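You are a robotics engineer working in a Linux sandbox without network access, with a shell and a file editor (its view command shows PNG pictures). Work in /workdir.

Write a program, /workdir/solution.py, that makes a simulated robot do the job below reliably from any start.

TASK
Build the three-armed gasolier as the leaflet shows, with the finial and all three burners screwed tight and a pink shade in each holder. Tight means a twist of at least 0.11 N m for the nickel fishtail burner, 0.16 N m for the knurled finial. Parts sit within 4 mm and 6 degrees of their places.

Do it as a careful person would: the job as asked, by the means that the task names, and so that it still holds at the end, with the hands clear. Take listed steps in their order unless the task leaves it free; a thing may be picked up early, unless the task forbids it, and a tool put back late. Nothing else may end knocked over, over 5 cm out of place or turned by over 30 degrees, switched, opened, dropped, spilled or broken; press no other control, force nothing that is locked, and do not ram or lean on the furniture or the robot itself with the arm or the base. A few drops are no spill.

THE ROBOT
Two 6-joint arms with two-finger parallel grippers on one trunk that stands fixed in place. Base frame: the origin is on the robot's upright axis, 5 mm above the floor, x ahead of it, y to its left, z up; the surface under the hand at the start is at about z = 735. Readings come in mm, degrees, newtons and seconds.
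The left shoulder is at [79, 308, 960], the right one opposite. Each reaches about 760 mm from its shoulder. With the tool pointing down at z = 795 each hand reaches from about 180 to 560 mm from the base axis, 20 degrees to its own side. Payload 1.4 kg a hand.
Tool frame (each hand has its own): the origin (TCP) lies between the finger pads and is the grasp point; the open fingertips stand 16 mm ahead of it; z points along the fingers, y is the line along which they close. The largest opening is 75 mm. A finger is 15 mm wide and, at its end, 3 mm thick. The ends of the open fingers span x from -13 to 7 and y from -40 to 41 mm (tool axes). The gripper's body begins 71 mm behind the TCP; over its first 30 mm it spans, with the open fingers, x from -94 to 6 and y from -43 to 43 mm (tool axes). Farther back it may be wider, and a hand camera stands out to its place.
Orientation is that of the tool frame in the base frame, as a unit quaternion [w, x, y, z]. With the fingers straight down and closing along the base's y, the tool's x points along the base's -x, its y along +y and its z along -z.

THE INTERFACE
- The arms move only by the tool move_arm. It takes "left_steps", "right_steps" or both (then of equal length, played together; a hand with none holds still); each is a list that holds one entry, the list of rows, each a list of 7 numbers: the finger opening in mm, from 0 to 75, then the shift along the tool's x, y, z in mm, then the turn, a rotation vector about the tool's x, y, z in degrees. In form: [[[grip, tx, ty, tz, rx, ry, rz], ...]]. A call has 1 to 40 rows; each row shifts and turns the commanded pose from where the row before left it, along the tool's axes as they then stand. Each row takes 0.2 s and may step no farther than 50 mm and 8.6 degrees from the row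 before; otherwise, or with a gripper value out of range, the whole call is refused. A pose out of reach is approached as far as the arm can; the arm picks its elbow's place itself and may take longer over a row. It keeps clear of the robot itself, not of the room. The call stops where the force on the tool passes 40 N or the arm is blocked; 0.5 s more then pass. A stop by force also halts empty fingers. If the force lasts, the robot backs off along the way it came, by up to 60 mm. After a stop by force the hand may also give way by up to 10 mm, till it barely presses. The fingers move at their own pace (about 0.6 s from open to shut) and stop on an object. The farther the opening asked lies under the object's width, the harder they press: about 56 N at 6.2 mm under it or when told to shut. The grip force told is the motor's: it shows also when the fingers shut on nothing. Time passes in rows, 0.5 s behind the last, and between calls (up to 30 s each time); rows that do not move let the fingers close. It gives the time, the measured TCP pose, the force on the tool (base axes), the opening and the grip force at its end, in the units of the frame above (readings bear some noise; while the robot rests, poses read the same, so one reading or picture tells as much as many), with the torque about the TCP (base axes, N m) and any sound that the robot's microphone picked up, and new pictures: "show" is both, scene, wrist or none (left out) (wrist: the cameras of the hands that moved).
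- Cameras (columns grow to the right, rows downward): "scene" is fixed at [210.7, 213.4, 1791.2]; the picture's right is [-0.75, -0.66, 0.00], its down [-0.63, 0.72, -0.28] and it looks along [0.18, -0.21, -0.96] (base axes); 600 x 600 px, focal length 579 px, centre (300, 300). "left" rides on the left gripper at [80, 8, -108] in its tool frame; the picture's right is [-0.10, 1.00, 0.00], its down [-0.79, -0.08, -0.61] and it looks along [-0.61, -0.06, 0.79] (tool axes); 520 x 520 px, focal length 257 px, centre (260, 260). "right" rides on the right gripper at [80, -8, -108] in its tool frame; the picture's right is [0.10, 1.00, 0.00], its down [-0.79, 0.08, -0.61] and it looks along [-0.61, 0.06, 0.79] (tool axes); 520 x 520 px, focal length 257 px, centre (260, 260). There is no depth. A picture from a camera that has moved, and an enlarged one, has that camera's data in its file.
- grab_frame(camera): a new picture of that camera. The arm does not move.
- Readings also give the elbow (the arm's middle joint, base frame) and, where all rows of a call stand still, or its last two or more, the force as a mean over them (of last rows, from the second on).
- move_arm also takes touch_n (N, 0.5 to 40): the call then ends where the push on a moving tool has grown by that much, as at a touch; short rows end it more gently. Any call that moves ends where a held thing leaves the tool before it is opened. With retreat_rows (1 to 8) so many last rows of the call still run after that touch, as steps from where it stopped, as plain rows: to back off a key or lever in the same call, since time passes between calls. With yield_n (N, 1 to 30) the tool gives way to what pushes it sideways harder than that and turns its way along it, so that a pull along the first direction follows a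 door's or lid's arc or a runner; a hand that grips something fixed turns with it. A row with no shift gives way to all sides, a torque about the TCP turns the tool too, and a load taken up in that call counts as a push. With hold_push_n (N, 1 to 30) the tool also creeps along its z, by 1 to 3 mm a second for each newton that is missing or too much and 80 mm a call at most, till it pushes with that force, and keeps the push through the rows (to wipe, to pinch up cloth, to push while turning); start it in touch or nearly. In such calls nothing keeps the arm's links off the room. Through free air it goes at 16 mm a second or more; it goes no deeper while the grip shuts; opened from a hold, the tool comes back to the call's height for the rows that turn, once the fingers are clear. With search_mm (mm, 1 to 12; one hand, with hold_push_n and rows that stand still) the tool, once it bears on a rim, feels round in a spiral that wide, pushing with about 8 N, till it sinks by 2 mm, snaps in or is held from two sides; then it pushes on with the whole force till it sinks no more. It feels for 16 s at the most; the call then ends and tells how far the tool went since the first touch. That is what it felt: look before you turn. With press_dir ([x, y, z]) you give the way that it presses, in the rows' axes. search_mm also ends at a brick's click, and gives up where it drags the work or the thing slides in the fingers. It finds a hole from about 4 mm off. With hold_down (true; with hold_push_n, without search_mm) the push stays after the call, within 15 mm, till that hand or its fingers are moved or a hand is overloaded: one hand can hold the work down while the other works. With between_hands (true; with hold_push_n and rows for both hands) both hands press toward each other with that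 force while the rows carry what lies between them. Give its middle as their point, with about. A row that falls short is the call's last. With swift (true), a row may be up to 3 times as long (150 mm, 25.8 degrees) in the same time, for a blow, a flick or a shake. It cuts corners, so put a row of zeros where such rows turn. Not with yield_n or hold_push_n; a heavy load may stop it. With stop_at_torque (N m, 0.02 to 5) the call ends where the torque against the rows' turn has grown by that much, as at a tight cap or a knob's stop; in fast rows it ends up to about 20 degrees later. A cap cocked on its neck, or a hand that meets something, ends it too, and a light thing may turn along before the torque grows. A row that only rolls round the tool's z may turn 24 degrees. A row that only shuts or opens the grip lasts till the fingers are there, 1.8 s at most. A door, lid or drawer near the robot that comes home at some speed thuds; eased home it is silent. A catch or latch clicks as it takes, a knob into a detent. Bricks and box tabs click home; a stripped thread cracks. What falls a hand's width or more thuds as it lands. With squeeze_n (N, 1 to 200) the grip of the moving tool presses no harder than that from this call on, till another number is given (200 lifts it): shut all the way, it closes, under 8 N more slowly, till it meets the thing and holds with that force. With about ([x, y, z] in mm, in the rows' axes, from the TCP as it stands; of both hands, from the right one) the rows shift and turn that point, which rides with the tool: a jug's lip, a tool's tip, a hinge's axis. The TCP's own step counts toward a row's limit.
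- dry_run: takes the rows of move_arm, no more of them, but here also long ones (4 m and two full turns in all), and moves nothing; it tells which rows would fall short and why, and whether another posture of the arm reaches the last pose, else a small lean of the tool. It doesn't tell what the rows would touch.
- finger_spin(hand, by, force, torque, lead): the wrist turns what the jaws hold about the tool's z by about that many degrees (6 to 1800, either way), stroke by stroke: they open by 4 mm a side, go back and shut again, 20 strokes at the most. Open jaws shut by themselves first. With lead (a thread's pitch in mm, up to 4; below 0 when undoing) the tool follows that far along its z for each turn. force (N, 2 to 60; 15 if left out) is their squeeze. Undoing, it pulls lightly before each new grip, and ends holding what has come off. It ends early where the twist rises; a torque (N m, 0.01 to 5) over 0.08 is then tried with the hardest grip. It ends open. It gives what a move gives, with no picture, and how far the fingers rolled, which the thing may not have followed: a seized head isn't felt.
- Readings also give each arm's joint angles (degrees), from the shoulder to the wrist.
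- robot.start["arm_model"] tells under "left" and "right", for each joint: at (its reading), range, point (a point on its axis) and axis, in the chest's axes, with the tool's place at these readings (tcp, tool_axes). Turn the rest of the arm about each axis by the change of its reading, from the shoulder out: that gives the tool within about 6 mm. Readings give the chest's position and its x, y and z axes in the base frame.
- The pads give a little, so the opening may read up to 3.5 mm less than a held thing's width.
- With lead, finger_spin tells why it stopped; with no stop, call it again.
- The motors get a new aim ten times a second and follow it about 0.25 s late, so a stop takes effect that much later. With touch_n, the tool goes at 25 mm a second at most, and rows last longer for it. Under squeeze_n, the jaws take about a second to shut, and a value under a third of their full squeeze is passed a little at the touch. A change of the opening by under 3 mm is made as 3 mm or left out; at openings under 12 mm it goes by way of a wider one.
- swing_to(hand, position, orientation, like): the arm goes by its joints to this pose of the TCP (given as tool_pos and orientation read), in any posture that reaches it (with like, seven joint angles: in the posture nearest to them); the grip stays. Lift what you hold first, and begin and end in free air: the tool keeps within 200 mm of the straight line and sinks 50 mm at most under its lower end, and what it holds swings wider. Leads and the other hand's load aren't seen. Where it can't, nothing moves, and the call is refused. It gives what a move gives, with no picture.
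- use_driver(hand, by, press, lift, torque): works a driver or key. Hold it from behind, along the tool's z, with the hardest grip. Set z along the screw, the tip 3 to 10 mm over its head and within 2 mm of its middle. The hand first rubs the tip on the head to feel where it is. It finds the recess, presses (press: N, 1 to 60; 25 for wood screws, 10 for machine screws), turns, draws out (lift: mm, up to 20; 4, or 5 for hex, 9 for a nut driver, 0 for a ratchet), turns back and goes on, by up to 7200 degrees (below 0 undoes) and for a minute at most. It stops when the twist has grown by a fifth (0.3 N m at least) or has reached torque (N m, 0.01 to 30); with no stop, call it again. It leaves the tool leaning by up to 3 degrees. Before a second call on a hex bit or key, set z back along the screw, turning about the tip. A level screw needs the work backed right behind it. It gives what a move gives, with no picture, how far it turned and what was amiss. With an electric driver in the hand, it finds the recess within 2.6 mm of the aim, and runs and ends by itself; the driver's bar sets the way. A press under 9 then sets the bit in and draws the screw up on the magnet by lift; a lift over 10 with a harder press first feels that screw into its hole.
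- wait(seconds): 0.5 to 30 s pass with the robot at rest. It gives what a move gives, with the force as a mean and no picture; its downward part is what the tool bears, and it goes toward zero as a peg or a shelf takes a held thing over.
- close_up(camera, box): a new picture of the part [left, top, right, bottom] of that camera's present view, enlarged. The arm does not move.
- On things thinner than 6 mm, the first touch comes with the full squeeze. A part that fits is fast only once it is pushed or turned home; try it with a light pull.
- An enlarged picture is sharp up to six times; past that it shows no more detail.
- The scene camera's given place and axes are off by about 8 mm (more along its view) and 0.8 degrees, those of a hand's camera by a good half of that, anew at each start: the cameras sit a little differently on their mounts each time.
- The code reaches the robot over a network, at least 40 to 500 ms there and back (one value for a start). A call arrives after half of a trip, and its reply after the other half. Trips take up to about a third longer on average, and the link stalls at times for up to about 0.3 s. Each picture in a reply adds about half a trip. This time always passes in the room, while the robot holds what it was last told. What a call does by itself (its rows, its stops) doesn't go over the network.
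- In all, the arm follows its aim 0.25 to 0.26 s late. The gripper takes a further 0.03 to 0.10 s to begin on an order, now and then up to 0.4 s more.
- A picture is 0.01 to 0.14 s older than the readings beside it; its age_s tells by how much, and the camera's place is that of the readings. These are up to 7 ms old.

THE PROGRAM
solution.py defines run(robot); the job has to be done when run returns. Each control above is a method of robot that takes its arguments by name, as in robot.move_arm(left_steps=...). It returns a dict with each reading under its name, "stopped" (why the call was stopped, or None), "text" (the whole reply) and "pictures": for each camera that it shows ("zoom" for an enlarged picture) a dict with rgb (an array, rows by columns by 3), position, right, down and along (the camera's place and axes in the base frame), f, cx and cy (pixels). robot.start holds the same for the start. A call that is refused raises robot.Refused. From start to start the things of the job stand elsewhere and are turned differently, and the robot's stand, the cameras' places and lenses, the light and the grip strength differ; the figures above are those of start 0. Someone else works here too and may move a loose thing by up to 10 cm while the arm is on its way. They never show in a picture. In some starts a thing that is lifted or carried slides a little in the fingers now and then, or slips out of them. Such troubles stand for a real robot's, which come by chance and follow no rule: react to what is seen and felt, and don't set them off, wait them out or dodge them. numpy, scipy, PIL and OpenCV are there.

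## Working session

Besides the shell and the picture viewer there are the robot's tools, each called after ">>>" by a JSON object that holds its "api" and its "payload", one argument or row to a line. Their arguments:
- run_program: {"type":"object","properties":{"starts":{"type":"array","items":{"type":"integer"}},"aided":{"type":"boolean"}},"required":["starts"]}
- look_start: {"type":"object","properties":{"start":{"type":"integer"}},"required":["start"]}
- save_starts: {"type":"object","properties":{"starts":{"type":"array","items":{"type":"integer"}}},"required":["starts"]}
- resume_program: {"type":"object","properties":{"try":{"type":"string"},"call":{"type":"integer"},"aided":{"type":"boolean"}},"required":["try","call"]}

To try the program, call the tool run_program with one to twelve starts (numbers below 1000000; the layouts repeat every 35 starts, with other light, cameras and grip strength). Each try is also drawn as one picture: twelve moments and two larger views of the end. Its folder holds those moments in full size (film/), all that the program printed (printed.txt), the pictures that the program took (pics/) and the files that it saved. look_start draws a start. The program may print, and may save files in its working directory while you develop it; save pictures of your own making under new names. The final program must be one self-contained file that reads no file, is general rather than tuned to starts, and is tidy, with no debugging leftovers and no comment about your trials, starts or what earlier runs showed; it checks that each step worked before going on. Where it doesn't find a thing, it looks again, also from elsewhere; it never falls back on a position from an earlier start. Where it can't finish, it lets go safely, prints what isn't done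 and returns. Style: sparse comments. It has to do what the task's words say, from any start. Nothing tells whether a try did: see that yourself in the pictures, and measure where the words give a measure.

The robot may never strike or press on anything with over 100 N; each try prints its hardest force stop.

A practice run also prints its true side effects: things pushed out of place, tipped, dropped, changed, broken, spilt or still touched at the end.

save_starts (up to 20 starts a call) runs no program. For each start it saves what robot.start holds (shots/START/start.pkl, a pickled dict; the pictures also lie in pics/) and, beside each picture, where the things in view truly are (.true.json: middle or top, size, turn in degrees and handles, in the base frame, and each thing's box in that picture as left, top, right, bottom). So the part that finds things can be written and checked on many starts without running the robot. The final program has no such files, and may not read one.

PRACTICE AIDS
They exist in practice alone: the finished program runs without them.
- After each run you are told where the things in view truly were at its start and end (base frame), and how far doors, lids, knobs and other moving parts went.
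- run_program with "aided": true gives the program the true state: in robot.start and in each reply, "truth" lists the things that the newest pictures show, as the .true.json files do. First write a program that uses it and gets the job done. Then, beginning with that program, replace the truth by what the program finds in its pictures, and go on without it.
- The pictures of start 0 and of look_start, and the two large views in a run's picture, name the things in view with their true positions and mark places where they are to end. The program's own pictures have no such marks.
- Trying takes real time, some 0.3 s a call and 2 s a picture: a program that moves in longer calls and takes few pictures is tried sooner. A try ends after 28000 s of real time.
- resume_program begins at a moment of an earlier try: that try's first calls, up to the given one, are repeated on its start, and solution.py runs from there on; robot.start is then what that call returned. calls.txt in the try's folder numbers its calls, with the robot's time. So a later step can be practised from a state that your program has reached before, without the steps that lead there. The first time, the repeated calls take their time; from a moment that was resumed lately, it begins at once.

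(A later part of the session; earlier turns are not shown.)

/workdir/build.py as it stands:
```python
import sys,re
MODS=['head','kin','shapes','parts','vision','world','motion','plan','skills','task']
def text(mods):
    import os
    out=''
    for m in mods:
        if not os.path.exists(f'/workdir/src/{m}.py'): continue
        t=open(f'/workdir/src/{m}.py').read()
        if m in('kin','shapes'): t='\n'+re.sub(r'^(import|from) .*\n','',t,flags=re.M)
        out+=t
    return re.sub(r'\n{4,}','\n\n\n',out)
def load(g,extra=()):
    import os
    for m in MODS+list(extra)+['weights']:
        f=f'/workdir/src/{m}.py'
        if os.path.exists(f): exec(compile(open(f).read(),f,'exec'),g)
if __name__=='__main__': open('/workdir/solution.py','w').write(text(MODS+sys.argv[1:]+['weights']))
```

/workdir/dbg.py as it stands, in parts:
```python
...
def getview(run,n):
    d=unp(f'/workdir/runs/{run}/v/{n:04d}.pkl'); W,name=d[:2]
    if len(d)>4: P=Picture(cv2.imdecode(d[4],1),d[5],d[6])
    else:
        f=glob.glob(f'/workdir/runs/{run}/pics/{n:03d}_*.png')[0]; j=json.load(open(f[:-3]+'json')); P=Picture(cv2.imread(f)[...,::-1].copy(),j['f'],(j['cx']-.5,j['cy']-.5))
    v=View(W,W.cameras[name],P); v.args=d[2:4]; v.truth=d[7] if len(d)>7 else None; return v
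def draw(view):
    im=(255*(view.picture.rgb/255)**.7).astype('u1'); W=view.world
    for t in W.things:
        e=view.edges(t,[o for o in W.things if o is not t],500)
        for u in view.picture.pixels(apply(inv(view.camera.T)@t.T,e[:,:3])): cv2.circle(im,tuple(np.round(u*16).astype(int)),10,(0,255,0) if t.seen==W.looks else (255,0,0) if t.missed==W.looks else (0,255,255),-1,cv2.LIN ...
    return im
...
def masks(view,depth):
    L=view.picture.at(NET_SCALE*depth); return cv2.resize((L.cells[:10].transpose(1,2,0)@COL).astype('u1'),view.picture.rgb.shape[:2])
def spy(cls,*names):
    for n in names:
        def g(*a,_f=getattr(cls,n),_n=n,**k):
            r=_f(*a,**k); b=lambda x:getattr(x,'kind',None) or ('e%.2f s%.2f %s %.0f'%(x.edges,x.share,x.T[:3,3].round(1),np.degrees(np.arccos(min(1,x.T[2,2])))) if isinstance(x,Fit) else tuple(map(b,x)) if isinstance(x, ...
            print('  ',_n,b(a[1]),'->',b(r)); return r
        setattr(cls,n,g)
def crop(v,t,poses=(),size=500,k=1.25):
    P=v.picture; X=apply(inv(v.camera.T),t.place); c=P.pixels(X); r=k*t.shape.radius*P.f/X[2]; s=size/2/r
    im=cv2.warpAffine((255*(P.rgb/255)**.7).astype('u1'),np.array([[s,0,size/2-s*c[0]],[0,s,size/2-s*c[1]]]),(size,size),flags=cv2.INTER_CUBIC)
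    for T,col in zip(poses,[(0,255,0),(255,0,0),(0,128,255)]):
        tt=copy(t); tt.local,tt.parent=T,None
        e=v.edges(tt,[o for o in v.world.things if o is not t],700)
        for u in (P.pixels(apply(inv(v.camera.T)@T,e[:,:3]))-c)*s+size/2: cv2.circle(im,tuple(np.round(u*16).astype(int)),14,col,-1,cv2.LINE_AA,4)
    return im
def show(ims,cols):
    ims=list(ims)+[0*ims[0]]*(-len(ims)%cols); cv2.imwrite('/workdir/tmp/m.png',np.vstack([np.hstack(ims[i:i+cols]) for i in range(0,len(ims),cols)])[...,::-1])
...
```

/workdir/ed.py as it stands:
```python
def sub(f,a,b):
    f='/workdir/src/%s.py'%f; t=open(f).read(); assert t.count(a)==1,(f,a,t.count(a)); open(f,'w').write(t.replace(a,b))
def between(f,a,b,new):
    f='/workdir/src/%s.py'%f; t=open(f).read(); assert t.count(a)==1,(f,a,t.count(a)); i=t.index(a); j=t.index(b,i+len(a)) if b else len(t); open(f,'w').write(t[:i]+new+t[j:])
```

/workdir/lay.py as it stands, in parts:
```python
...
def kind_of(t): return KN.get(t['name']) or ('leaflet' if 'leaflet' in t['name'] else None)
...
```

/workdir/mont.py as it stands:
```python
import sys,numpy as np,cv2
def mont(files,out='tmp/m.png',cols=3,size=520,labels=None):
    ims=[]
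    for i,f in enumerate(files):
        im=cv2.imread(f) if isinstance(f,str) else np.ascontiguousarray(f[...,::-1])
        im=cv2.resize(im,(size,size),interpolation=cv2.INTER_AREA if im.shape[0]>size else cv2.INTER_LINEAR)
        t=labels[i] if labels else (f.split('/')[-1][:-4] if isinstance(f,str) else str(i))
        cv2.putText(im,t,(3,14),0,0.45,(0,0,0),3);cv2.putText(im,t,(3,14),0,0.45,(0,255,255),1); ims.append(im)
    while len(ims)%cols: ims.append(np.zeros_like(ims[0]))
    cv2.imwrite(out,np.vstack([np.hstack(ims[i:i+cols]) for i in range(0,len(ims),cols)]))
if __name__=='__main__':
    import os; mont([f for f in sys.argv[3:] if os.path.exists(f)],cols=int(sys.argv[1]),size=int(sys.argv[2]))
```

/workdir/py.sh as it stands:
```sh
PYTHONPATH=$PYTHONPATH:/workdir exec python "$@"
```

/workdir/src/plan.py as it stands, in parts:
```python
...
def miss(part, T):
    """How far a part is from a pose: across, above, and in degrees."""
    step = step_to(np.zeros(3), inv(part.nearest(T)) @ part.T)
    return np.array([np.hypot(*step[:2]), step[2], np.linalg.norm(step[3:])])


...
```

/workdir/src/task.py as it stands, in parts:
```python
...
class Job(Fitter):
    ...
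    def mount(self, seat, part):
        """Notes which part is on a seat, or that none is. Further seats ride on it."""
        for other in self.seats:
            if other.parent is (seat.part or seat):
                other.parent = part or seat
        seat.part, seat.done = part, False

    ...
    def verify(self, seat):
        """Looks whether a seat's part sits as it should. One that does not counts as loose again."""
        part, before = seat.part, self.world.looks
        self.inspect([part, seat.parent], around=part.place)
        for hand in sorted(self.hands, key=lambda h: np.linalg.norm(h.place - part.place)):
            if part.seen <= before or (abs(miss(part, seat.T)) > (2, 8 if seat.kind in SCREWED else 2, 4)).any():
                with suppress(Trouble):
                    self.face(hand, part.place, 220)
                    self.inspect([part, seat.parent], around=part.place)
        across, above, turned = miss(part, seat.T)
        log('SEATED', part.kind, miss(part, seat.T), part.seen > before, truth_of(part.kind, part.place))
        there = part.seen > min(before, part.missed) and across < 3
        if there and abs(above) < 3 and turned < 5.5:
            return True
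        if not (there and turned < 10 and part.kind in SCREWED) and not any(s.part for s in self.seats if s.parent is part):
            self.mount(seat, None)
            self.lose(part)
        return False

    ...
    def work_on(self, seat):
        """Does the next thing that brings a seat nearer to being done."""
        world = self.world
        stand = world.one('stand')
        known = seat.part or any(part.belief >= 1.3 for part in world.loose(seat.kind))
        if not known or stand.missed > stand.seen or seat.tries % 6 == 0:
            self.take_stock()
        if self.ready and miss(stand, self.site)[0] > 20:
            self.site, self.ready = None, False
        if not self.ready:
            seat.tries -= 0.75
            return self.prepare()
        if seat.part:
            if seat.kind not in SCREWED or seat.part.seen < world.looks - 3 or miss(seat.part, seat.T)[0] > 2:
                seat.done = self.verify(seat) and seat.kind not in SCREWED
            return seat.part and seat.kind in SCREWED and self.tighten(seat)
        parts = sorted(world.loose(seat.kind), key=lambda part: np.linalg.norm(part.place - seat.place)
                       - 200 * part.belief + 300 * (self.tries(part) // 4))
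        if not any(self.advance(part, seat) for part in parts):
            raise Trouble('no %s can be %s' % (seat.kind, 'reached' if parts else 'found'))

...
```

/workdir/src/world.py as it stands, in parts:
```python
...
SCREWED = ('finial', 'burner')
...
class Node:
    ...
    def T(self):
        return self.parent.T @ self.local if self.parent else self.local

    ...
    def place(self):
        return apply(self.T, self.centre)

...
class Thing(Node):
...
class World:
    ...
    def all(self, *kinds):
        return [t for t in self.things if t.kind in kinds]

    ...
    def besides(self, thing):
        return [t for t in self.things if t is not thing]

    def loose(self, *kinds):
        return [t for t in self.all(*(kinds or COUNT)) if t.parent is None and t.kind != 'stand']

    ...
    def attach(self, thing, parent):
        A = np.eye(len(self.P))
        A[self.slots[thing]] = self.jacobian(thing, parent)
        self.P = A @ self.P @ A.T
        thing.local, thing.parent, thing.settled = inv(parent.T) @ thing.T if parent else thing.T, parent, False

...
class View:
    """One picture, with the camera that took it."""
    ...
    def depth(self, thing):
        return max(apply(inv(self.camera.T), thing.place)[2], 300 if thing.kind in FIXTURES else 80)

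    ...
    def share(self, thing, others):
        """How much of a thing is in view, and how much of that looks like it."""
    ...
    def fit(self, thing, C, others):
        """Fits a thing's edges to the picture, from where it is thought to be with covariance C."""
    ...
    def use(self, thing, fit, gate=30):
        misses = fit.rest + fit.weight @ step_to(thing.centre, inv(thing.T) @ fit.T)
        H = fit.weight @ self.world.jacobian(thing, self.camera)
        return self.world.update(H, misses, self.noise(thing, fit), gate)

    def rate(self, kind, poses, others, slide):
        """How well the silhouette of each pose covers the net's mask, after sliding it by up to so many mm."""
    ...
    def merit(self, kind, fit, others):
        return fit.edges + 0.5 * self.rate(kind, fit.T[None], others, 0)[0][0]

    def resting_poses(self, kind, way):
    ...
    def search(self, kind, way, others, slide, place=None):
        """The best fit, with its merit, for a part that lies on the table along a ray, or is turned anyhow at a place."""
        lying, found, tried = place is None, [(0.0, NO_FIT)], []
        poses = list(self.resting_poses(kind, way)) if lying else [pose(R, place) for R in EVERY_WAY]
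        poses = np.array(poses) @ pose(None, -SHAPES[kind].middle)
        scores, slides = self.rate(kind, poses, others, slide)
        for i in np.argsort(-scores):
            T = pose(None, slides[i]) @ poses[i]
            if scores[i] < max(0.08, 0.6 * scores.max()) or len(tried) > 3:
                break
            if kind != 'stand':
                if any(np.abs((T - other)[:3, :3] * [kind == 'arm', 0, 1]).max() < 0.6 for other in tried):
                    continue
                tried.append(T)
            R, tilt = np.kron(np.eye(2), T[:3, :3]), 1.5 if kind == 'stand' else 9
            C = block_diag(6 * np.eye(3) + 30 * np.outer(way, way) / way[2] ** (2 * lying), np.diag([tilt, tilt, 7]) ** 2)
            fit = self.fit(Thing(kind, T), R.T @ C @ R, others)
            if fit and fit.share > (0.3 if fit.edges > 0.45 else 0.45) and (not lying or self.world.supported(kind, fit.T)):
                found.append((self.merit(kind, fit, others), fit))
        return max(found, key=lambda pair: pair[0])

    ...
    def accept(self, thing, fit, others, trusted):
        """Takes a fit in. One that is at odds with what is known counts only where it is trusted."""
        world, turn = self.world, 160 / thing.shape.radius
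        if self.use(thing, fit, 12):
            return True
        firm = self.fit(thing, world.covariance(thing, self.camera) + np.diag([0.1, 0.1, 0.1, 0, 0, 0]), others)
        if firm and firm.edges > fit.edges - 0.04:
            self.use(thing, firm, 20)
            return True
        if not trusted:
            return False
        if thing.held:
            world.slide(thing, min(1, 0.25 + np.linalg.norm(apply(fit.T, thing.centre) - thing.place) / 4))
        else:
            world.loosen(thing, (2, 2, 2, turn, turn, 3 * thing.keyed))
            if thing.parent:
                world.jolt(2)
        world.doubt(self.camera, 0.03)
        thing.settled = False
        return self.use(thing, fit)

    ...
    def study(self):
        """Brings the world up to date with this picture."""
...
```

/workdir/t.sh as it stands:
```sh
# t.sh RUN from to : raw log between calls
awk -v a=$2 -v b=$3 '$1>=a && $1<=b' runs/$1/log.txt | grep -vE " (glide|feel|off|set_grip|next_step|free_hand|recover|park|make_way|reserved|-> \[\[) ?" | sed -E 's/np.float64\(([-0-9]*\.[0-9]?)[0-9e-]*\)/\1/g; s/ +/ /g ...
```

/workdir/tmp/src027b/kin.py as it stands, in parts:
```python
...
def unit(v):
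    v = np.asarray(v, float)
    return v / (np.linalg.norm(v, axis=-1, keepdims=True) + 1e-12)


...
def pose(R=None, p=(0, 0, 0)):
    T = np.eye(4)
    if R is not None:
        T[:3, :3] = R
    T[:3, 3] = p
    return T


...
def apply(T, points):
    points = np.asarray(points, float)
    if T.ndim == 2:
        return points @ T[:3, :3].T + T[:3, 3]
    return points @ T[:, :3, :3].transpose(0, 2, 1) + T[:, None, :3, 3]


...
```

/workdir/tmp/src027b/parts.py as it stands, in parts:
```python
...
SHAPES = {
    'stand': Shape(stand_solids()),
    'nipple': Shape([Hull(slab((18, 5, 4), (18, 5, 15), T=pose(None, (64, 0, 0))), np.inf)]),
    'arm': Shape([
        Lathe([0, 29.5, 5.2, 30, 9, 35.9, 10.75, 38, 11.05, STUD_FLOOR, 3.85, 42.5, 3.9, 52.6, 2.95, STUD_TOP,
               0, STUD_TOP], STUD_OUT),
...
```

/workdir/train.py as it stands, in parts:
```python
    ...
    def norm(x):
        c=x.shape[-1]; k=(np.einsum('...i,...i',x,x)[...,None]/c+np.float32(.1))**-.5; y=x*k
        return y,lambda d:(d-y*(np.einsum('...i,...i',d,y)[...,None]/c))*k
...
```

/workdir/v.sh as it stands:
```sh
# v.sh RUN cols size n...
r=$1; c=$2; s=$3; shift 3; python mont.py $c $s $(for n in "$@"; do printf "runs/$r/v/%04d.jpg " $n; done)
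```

```bash
cd /workdir && sh v.sh 027_start188 4 380 925 926 928 931 1030 1031 1043 1044 1047 1052 1055 1058; sh t.sh 027_start188 1075 1200 140 | grep -vE "travel|reach_for|take |pick |carry|face|rise|-> True|let_go|check_on" | tail -32
```

```text
1157  left x1.3 0.2s
1159  left x1.3 0.4s sta arm cov hol
1160  left x1.2 0.3s sta arm cov hol
1161  left x2.0 0.4s sta arm cov
1164  right x1.7 0.1s
1165  right x1.4 0.1s
1166  right x1.7 0.1s
1168  right x1.4 0.2s sta
1171  left x1.3 0.2s
1173  left x1.5 0.1s
1174  left x1.3 0.3s sta
1175  left x1.6 0.2s
1177  left x1.4 0.1s
1178  left x1.4 0.2s
1179  TEXT heard: thud
1180  left x1.4 0.7s cov hol fin sha
1182  left x1.5 0.7s sta hol bur sha+new
1183  left x1.2 0.9s sta cov hol bur hol fin sha
1184  left x3.2 0.5s hol bur sha
1185  right x6.1 0.1s sta sha
1186  scene x8.5 0.3s sta arm hol bur hol sha sha
1186  -> (left g(60,57,0.0) [506.8 154.5 854.2]/1 True 8.13)
1186  move shade[470 110 770] (left g(60,57,0.0) [506.8 154.5 854.2]/1 True 8.13) shade[507 154 854]
1188  left x1.1 0.4s sta arm cov hol bur sha
1189  left x2.8 0.1s sta sha
1190  scene x8.5 0.3s sta arm hol bur hol sha sha
1193  left x2.2 0.1s sta sha(4)
1195  left x2.2 0.1s sta sha
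1198  left x2.2 0.1s sta sha
1199  scene x8.5 0.3s sta arm hol bur hol sha sha
1199  insert left shade[473 110 799] shade[507 154 854]
1200  -> (1.27 [504.5 159 896.5]/59 75.00 [0 0 1])
```

View /workdir/tmp/m.png

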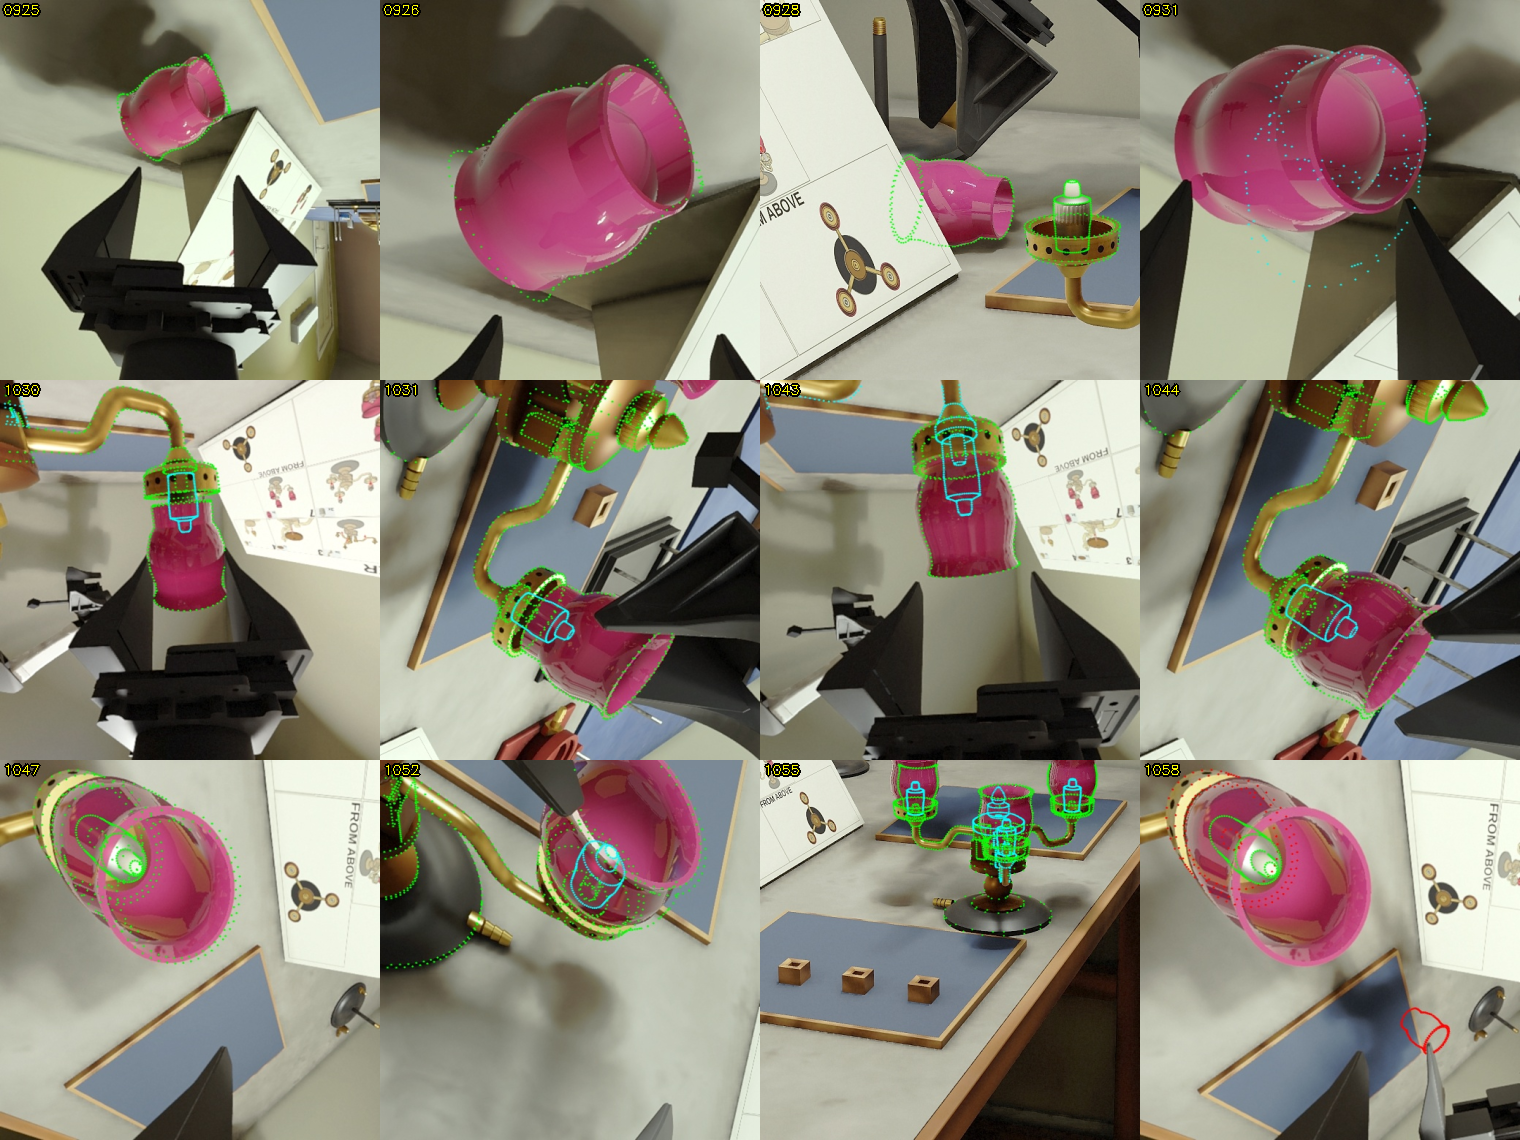

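```bash
cd /workdir && cat > tmp/a.py <<'E'
from dbg import *
import dbg
def spy2(cls,*names):
    for n in names:
        def g(*a,_f=getattr(cls,n),_n=n,**k):
            r=_f(*a,**k); b=lambda x:getattr(x,'kind',None) or (('e%.2f s%.2f %s %s'%(x.edges,x.share,apply(x.T,(0,0,34)).round(1),x.T[:3,2]) if x.T is not None else 'NOFIT') if isinstance(x,Fit) else tuple(map(b,x)) if isinstance(x,tuple) else x)
            if b(a[1])=='shade': print('  ',_n,'->',b(r))
            return r
        setattr(cls,n,g)
spy2(View,'fit','use','search','adopt','track')
for n in (925,926,1043,1044,1047):
    v=getview('027_start188',n); print(n,[(t.place,t.T[:3,2]) for t in v.world.all('shade') if t.place[0]>490 and (n>1000)==(t.place[1]>100)][-1:],[(t['centre'],t['yaw'],t['tilt']) for t in v.truth if 'shade' in t['name']]); v.study()
E
sh py.sh tmp/a.py
```

```text
925 [(array([ 699.45, -186.43,  774.03]), array([0.76, 0.61, 0.21]))] [([363.0, 269.0, 893.0], -27.0, 1), ([329.0, 89.0, 892.0], -87.0, 1), ([700.0, -204.0, 775.0], -93.0, 89)]
   track -> None
   fit -> e0.10 s0.65 [ 701.8 -190.7  773.3] [0.72 0.66 0.21]
   fit -> e0.25 s0.76 [ 704.8 -201.8  769. ] [ 0.12 -0.8   0.58]
   fit -> e0.27 s0.79 [ 705.9 -198.8  764.7] [ 0.83 -0.4   0.39]
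   fit -> e0.22 s0.86 [ 724.8 -185.6  761.2] [-0.66 -0.67  0.35]
   fit -> e0.21 s0.61 [ 688.2 -209.8  776.6] [-0.23 -0.27  0.94]
   search -> (np.float64(0.590712800588278), 'e0.27 s0.79 [ 705.9 -198.8  764.7] [ 0.83 -0.4   0.39]')
   use -> True
   adopt -> True
   track -> True
   track -> None
926 [(array([ 703.99, -201.21,  767.78]), array([ 0.83, -0.4 ,  0.39]))] [([363.0, 269.0, 893.0], -27.0, 1), ([329.0, 89.0, 892.0], -87.0, 1), ([700.0, -204.0, 775.0], -93.0, 89)]
   track -> None
   fit -> e0.26 s0.77 [ 704.4 -200.7  766.7] [ 0.82 -0.4   0.41]
   fit -> e0.19 s0.77 [ 709.  -205.1  770.9] [-0.96  0.25  0.07]
   fit -> e0.17 s0.76 [ 722.6 -207.5  774.8] [-0.94 -0.3   0.13]
   fit -> e0.17 s0.87 [ 724.5 -183.4  756.4] [-0.56 -0.7   0.45]
   fit -> e0.21 s0.79 [ 707.4 -201.4  767.2] [ 0.42 -0.72  0.56]
   search -> (np.float64(0.5226520629798256), 'e0.19 s0.77 [ 709.  -205.1  770.9] [-0.96  0.25  0.07]')
   use -> True
   track -> True
   track -> None
1043 [(array([508.32, 153.57, 888.7 ]), array([ 0.  , -0.01,  1.  ]))] [([363.0, 269.0, 893.0], -26.0, 1), ([329.0, 89.0, 893.0], -87.0, 1), ([502.0, 153.0, 894.0], 140.0, 0)]
   track -> None
   track -> None
   fit -> e0.56 s0.84 [509.7 151.2 889. ] [0.01 0.01 1.  ]
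   use -> True
   track -> True
1044 [(array([509.31, 152.23, 888.82]), array([0.01, 0.  , 1.  ]))] [([363.0, 269.0, 893.0], -26.0, 1), ([329.0, 89.0, 893.0], -87.0, 1), ([502.0, 153.0, 894.0], 140.0, 0)]
   track -> None
   track -> None
   fit -> e0.42 s0.76 [507.3 153.7 888.2] [0.   0.01 1.  ]
   use -> False
   fit -> e0.41 s0.76 [507.7 154.3 888. ] [0.   0.01 1.  ]
   use -> False
   track -> True
1047 [(array([509.54, 152.6 , 888.92]), array([0.01, 0.  , 1.  ]))] [([363.0, 269.0, 893.0], -26.0, 1), ([329.0, 89.0, 893.0], -87.0, 1), ([502.0, 153.0, 894.0], 140.0, 0)]
   track -> None
   fit -> e0.52 s0.79 [507.5 154.4 888.4] [-0.  0.  1.]
   use -> False
   fit -> e0.51 s0.80 [507.4 154.4 888.4] [-0.  0.  1.]
   use -> False
   track -> True
   track -> None
```

```bash
cd /workdir && cat > tmp/e.py <<'E'
from ed import *
sub('world','''        if firm and firm.edges > fit.edges - 0.04:
            self.use(thing, firm, 20)
            return True
''','''        if firm and firm.edges > fit.edges - 0.04 and (self.use(thing, firm, 20) or not trusted):
            return True
''')
E
sh py.sh tmp/e.py; cat > tmp/a.py <<'E'
from dbg import *
t=[t for t in getview('027_start188',953).world.all('shade') if t.place[0]>600]; print([(x.place,x.T[:3,2],x.seen) for x in t]); t=max(t,key=lambda t:t.seen)
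ims=[]
for n in (925,926,931):
    v=getview('027_start188',n); W=v.world; old=[x for x in W.all('shade') if x.place[0]>600][0]; others=W.besides(old)
    f=v.fit(Thing('shade',t.T),np.diag([3,3,3,4,4,0])**2.,others); print(n,f.edges,f.share,apply(f.T,(0,0,34)),f.T[:3,2],v.merit('shade',f,others))
    way=unit(old.place-v.camera.place); print(way)
    poses=np.array(list(v.resting_poses('shade',way)))@pose(None,-SHAPES['shade'].middle); s,sl=v.rate('shade',poses,others,12)
    for i in np.argsort(-s)[:8]: print('   %.2f'%s[i],poses[i][:3,2],apply(poses[i],(0,0,34))+sl[i],sl[i])
    ims+=[crop(v,t,[f.T],520),masks(v,v.depth(t))]
show(ims[2:],2)
E
sh py.sh tmp/a.py
```

```text
[(array([ 706.85, -204.5 ,  769.06]), array([1.  , 0.02, 0.01]), 412), (array([ 733.64, -203.98,  770.75]), array([-0.99, -0.07,  0.07]), 409)]
925 0.4599246500645769 0.80674887 [ 706.96 -201.67  772.09] [ 1.   -0.02  0.01] 0.6469283645270496
[ 0.64  0.58 -0.51]
   0.59 [ 0.17 -0.96  0.24] [ 711.27 -192.26  766.63] [  6.79 -10.48  -3.32]
   0.58 [-0.17 -0.96  0.24] [ 712.88 -190.34  770.74] [ 8.37 -8.56  0.79]
   0.56 [ 0.91 -0.33  0.24] [ 710.4  -193.28  764.58] [  6.   -11.44  -5.37]
   0.53 [ 0.74 -0.62  0.24] [ 710.42 -193.26  764.58] [  6.   -11.44  -5.37]
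   0.52 [ 0.49 -0.84  0.24] [ 711.23 -192.27  766.63] [  6.79 -10.48  -3.32]
   0.52 [-0.17 -0.98  0.02] [ 714.3  -188.56  774.99] [ 9.94 -6.65  4.9 ]
   0.51 [-0.5  -0.87  0.02] [ 714.33 -188.58  774.99] [ 9.94 -6.65  4.9 ]
   0.51 [ 0.77 -0.64  0.02] [ 711.05 -192.43  766.78] [  6.79 -10.48  -3.32]
926 0.5118537563390761 0.8109242 [ 705.6  -203.25  769.53] [ 1.   -0.02  0.  ] 0.6845518047920701
[ 0.68  0.49 -0.55]
   0.53 [-0.94  0.34  0.02] [ 706.74 -207.84  772.76] [ 5.48 -4.52  2.68]
   0.52 [-1.    0.    0.02] [ 708.28 -209.64  772.99] [ 7.01 -6.35  2.9 ]
   0.51 [-0.91  0.33  0.24] [ 709.95 -211.4   773.07] [ 8.54 -8.19  3.13]
   0.51 [-0.97  0.    0.24] [ 709.96 -211.36  773.07] [ 8.54 -8.19  3.13]
   0.49 [-0.94 -0.34  0.02] [ 711.58 -209.46  777.2 ] [10.32 -6.21  7.12]
   0.47 [-0.17 -0.96  0.24] [ 702.49 -198.27  775.69] [1.15 4.81 5.76]
   0.44 [ 0.17 -0.96  0.24] [ 703.73 -203.92  772.16] [ 2.42 -0.85  2.22]
   0.44 [-0.5  -0.87  0.02] [ 704.15 -196.41  779.83] [2.94 6.79 9.75]
931 0.4971851098314988 0.8352612 [ 704.52 -205.68  768.21] [1.   0.03 0.  ] 0.5931313289249524
[ 0.76  0.57 -0.3 ]
   0.59 [-0.17 -0.96  0.24] [ 709.53 -190.66  764.49] [ 1.57 -5.03 -5.46]
   0.57 [ 0.17 -0.96  0.24] [ 711.05 -193.41  763.25] [ 3.13 -7.78 -6.7 ]
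   0.54 [-0.17 -0.98  0.02] [ 710.77 -192.51  765.51] [ 3.12 -6.64 -4.59]
   0.53 [-0.94  0.34  0.02] [ 715.51 -199.75  763.9 ] [  7.79 -13.75  -6.19]
   0.53 [-1.    0.    0.02] [ 715.51 -198.57  766.02] [  7.78 -12.61  -4.08]
   0.51 [-0.91  0.33  0.24] [ 715.82 -199.52  763.76] [  7.79 -13.75  -6.19]
   0.49 [ 0.17 -0.98  0.02] [ 710.74 -193.64  763.39] [ 3.13 -7.78 -6.7 ]
   0.49 [-0.5  -0.87  0.02] [ 710.79 -190.24  769.73] [ 3.11 -4.36 -0.36]
```

View /workdir/tmp/m.png

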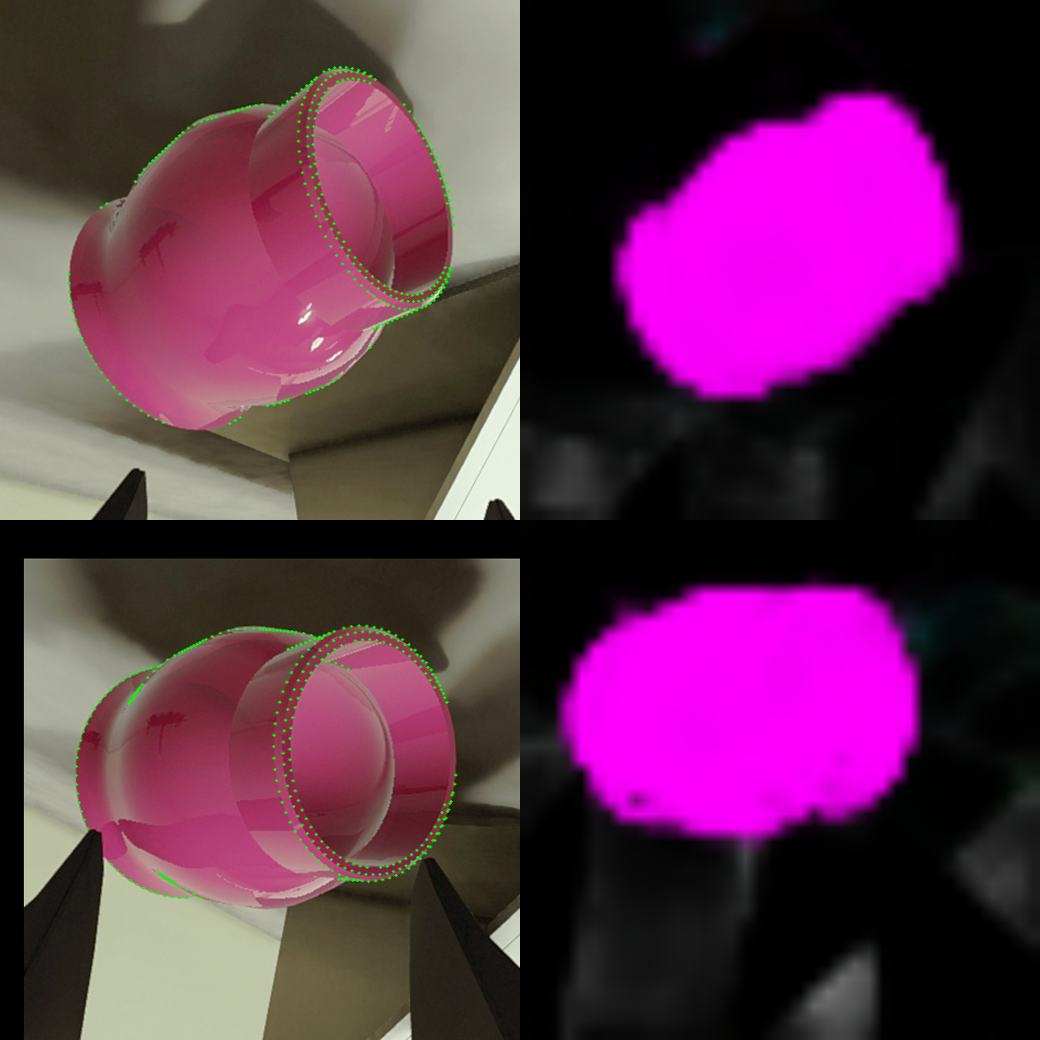

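```bash
cd /workdir && cat bench.py; cat tmp/label.txt
```

```text
"""bench.py OUT RUN.. : fit quality of held / freshly mounted round parts against the truth, and the all-round search"""
from dbg import *
import lay
tilt=lambda T:np.degrees(np.arccos(np.clip(T[2,2],-1,1)))
rows=[]
for run in sys.argv[2:]:
    ns=sorted(int(os.path.basename(f)[:4]) for f in glob.glob(f'runs/{run}/v/*.pkl')); last=None
    for n in ns:
        d=unp(f'runs/{run}/v/{n:04d}.pkl'); W=d[0]
        h=[i for i,t in enumerate(W.things) if isinstance(t.parent,Hand) and t.kind in ROUND]
        if h: last=(W.things[h[0]].kind,W.things[h[0]].place,n)
        elif last and n<last[2]+22: h=[i for i,t in enumerate(W.things) if t.kind==last[0] and t.parent and np.linalg.norm(t.place-last[1])<40]
        if not h: continue
        v=getview(run,n); W=v.world; t=W.things[h[0]]; others=[o for o in W.things if o is not t]
        shown,share=v.share(t,others); scale=v.picture.f/v.depth(t)
        if shown<.25 or scale*t.shape.radius<11: continue
        u=min((u for u in v.truth if lay.kind_of(u)==t.kind),key=lambda u:np.linalg.norm(t.place-u['centre']),default=None)
        if not u or np.linalg.norm(t.place-u['centre'])>40: continue
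        turn=80/t.shape.radius; C=W.covariance(t,v.camera)+np.diag([.7,.7,.7,turn,turn,0])**2
        f=v.fit(t,C,others); t0=time.time(); m,r=v.search(t.kind,unit(t.place-v.camera.place),others,10,t.place); t0=time.time()-t0
        ang=lambda A,B:np.degrees(np.arccos(np.clip(A[:3,2]@B[:3,2],-1,1)))
        rows.append(dict(run=run,n=n,kind=t.kind,held=isinstance(t.parent,Hand),own=t.parent is v.camera.parent,shown=shown,scale=scale,prior=tilt(t.T)-u['tilt'],t=t0,
          e=f.edges if f else 0,s=f.share if f else 0,m=v.merit(t.kind,f,others) if f else 0,err=tilt(f.T)-u['tilt'] if f else 99,
          re=r.edges if r else 0,rm=m,rerr=tilt(r.T)-u['tilt'] if r else 99,rang=ang(r.T,t.T) if r else 0))
    pickle.dump(rows,open(sys.argv[1],'wb'))
027_start200 796 670 [2795.  224. 7255.    0.]
027_start190 455 358 [1724.  120. 3646.    0.]
027_start178 501 389 [2191.  165. 3157.    0.]
```

```bash
cd /workdir && cat > tmp/e.py <<'E'
from ed import *
between('world','        scores, slides = self.rate(kind, poses, others, slide)\n','            R, tilt = np.kron','''        scores, slides = self.rate(kind, poses, others, slide)
        sharp = self.picture.f > np.linalg.norm(poses[0, :3, 3] - self.camera.place) and scores.max() > 0.2
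        for i in np.argsort(-scores):
            T, go_on = pose(None, slides[i]) @ poses[i], sharp and max(fit.edges for _, fit in found) < 0.4
            if scores[i] < max(0.08, (0.6 - 0.3 * go_on) * scores.max()) or len(tried) > 3 + 9 * go_on:
                break
            if kind != 'stand':
                if any(np.abs((T - other)[:3, :3] * [kind == 'arm', 0, 1]).max() < 0.6 - 0.28 * go_on for other in tried):
                    continue
                tried.append(T)
''')
sub('world','return fit.edges + 0.5 * self.rate(','return max(fit.edges, 2 * fit.edges - 0.35) + 0.5 * self.rate(')
sub('task',"there = part.seen > min(before, part.missed) and across < 3","there = part.seen > min(before, part.missed) and across < 5")
sub('task','''        if seat.part:
            if seat.kind not in SCREWED''','''        for part in world.loose(seat.kind):
            if not seat.part and (abs(miss(part, seat.T)) < (4, 2.5, 4)).all() and part.belief >= 1.3:
                world.attach(part, seat.parent)
                self.mount(seat, part)
        if seat.part:
            if seat.kind not in SCREWED''')
E
sh py.sh tmp/e.py; cat > bench2.py <<'E'
"""bench2.py STEP RUN.. : search from scratch for loose parts in hand-camera views, against the truth"""
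from dbg import *
import lay,collections
tilt=lambda T:np.degrees(np.arccos(np.clip(T[2,2],-1,1)))
C=collections.defaultdict(lambda:np.zeros(4))
for run in sys.argv[2:]:
    ns=sorted(int(os.path.basename(f)[:4]) for f in glob.glob(f'runs/{run}/v/*.pkl'))
    for n in ns[::int(sys.argv[1])]:
        v=getview(run,n); W=v.world
        for t in W.loose():
            others=W.besides(t); scale=v.picture.f/v.depth(t); way=unit(t.place-v.camera.place)
            if scale<1 or way[2]>-.2 or v.share(t,others)[0]<.6: continue
            u=min((u for u in v.truth if lay.kind_of(u)==t.kind),key=lambda u:np.linalg.norm(t.place-u['centre']),default=None)
            if not u or np.linalg.norm(t.place-u['centre'])>25: continue
            t0=time.process_time(); m,r=v.search(t.kind,way,others,12); t0=time.process_time()-t0
            ok=r.T is not None and abs(tilt(r.T)-u['tilt'])<8
            C[t.kind,u['tilt']>30]+=(1,ok,r.T is None,t0)
            if not ok and r.edges>.3: print(run,n,t.kind,u['tilt'],'%.0f e%.2f sc%.1f'%(tilt(r.T),r.edges,scale))
for k,c in sorted(C.items()): print(k,c[:3],'%.2fs'%(c[3]/c[0]))
E
timeout 550 python bench2.py 4 027_start188 027_start200 027_start209
```

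```text
027_start188 147 burner 90 76 e0.45 sc1.1
027_start188 300 burner 90 80 e0.44 sc2.5
027_start200 594 burner 0 9 e0.44 sc4.0
027_start200 745 burner 0 12 e0.35 sc4.1
027_start200 840 shade 0 11 e0.36 sc1.1
027_start209 324 finial 90 114 e0.35 sc1.7
027_start209 462 holder 23 14 e0.33 sc1.1
027_start209 812 burner 90 81 e0.39 sc4.0
('arm', False) [40. 32.  7.] 0.27s
('arm', True) [2. 1. 0.] 0.25s
('burner', False) [23. 15.  5.] 0.10s
('burner', True) [41. 34.  4.] 0.21s
('cover', False) [21. 21.  0.] 0.10s
('finial', False) [9. 8. 1.] 0.19s
('finial', True) [16. 13.  2.] 0.25s
('holder', False) [48. 37. 10.] 0.08s
('shade', False) [112. 110.   0.] 0.27s
('shade', True) [9. 9. 0.] 0.52s
```

```bash
cd /workdir && sed -i 's/if not ok and r.edges>.3: print(run,n,t.kind,u\[.tilt.\],/if r.T is None: f=v.fit(t,v.leeway(t),others) or NO_FIT; print(run,n,t.kind,u["tilt"],"NOFIT sc%.1f e%.2f s%.2f"%(scale,f.edges,f.share),f.T is not None and W.supported(t.kind,f.T),t.place.round())\n            &/' bench2.py && timeout 550 python bench2.py 4 027_start188 027_start200 027_start209 | grep NOFIT
```

```text
027_start188 60 arm 4 NOFIT sc3.1 e0.50 s0.17 True [470. 233. 772.]
027_start188 65 arm 4 NOFIT sc3.1 e0.56 s0.40 True [471. 233. 772.]
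027_start188 152 arm 4 NOFIT sc3.6 e0.46 s0.56 True [361. 467. 772.]
027_start188 167 finial 90 NOFIT sc1.7 e0.48 s0.40 True [592.  -7. 753.]
027_start188 536 burner 90 NOFIT sc1.7 e0.30 s0.49 True [473. -39. 751.]
027_start188 637 burner 0 NOFIT sc2.4 e0.59 s0.08 True [ 474. -202.  769.]
027_start200 100 arm 3 NOFIT sc1.9 e0.48 s0.50 True [391. 485. 779.]
027_start200 105 arm 4 NOFIT sc2.1 e0.47 s0.40 True [360. 610. 775.]
027_start200 140 finial 0 NOFIT sc4.1 e0.56 s0.41 True [331. 456. 770.]
027_start200 149 arm 4 NOFIT sc2.1 e0.45 s0.59 True [359. 610. 775.]
027_start200 587 burner 0 NOFIT sc1.5 e0.43 s0.84 True [408. -89. 772.]
027_start200 714 burner 90 NOFIT sc4.0 e0.51 s0.76 True [ 609. -124.  752.]
027_start200 731 burner 0 NOFIT sc4.0 e0.52 s0.86 True [363.  -7. 768.]
027_start209 54 burner 0 NOFIT sc2.5 e0.62 s0.52 True [ 410. -219.  762.]
027_start209 86 holder 23 NOFIT sc1.3 e0.38 s0.83 True [ 583. -100.  749.]
027_start209 151 holder 23 NOFIT sc1.2 e0.33 s0.88 True [ 583. -100.  749.]
027_start209 166 burner 0 NOFIT sc2.4 e0.63 s0.11 True [ 411. -219.  763.]
027_start209 180 holder 23 NOFIT sc1.4 e0.29 s0.79 True [ 583. -101.  749.]
027_start209 215 holder 23 NOFIT sc1.1 e0.39 s0.65 True [ 583. -101.  749.]
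027_start209 259 arm 3 NOFIT sc3.6 e0.52 s0.61 True [421. 271. 769.]
027_start209 271 holder 23 NOFIT sc1.2 e0.39 s0.85 True [ 583. -101.  749.]
027_start209 281 holder 23 NOFIT sc2.5 e0.43 s0.64 True [ 583. -101.  749.]
027_start209 313 holder 23 NOFIT sc1.7 e0.42 s0.67 True [ 583. -101.  749.]
027_start209 329 finial 90 NOFIT sc1.9 e0.64 s0.37 True [681. 413. 746.]
027_start209 349 burner 90 NOFIT sc2.3 e0.40 s0.34 True [ 514. -383.  744.]
027_start209 477 holder 23 NOFIT sc1.9 e0.48 s0.73 True [ 584. -101.  749.]
027_start209 483 holder 23 NOFIT sc2.5 e0.39 s0.62 True [ 584. -101.  749.]
027_start209 496 holder 23 NOFIT sc1.6 e0.50 s0.85 True [ 584. -101.  749.]
027_start209 556 burner 90 NOFIT sc2.6 e0.34 s0.41 True [ 513. -380.  745.]
```

```bash
cd /workdir && cat > tmp/a.py <<'E'
from dbg import *
ims=[]
_rate=View.rate
def rate(s,kind,poses,*a):
    r=_rate(s,kind,poses,*a)
    if len(poses)>1: print('   rate %.2f'%r[0].max())
    return r
View.rate=rate; spy(View,'fit')
for run,n,kind,p in (('200',731,'burner',(363,-7)),('200',714,'burner',(609,-124)),('200',587,'burner',(408,-89)),('209',496,'holder',(584,-101)),('209',259,'arm',(421,271)),('188',60,'arm',(470,233)),('188',637,'burner',(474,-202)),('209',329,'finial',(681,413))):
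    v=getview('027_start'+run,n); W=v.world; t=min(W.loose(kind),key=lambda t:np.linalg.norm(t.place[:2]-p)); print(run,n,kind)
    v.search(kind,unit(t.place-v.camera.place),W.besides(t),12)
    ims+=[cv2.resize(draw(v),(360,360)),cv2.resize(masks(v,v.depth(t)),(360,360))]
show(ims,4)
E
sh py.sh tmp/a.py
```

```text
200 731 burner
   rate 0.43
   fit burner -> e0.32 s0.75 [363.2 -15.4 749.4] 21
200 714 burner
   rate -0.01
200 587 burner
   rate 0.52
   fit burner -> e0.57 s0.90 [420.3 -79.7 745.9] 21
209 496 holder
   rate -0.02
209 259 arm
   rate 0.08
188 60 arm
   rate -0.13
188 637 burner
   rate -0.23
209 329 finial
   rate -0.07
```

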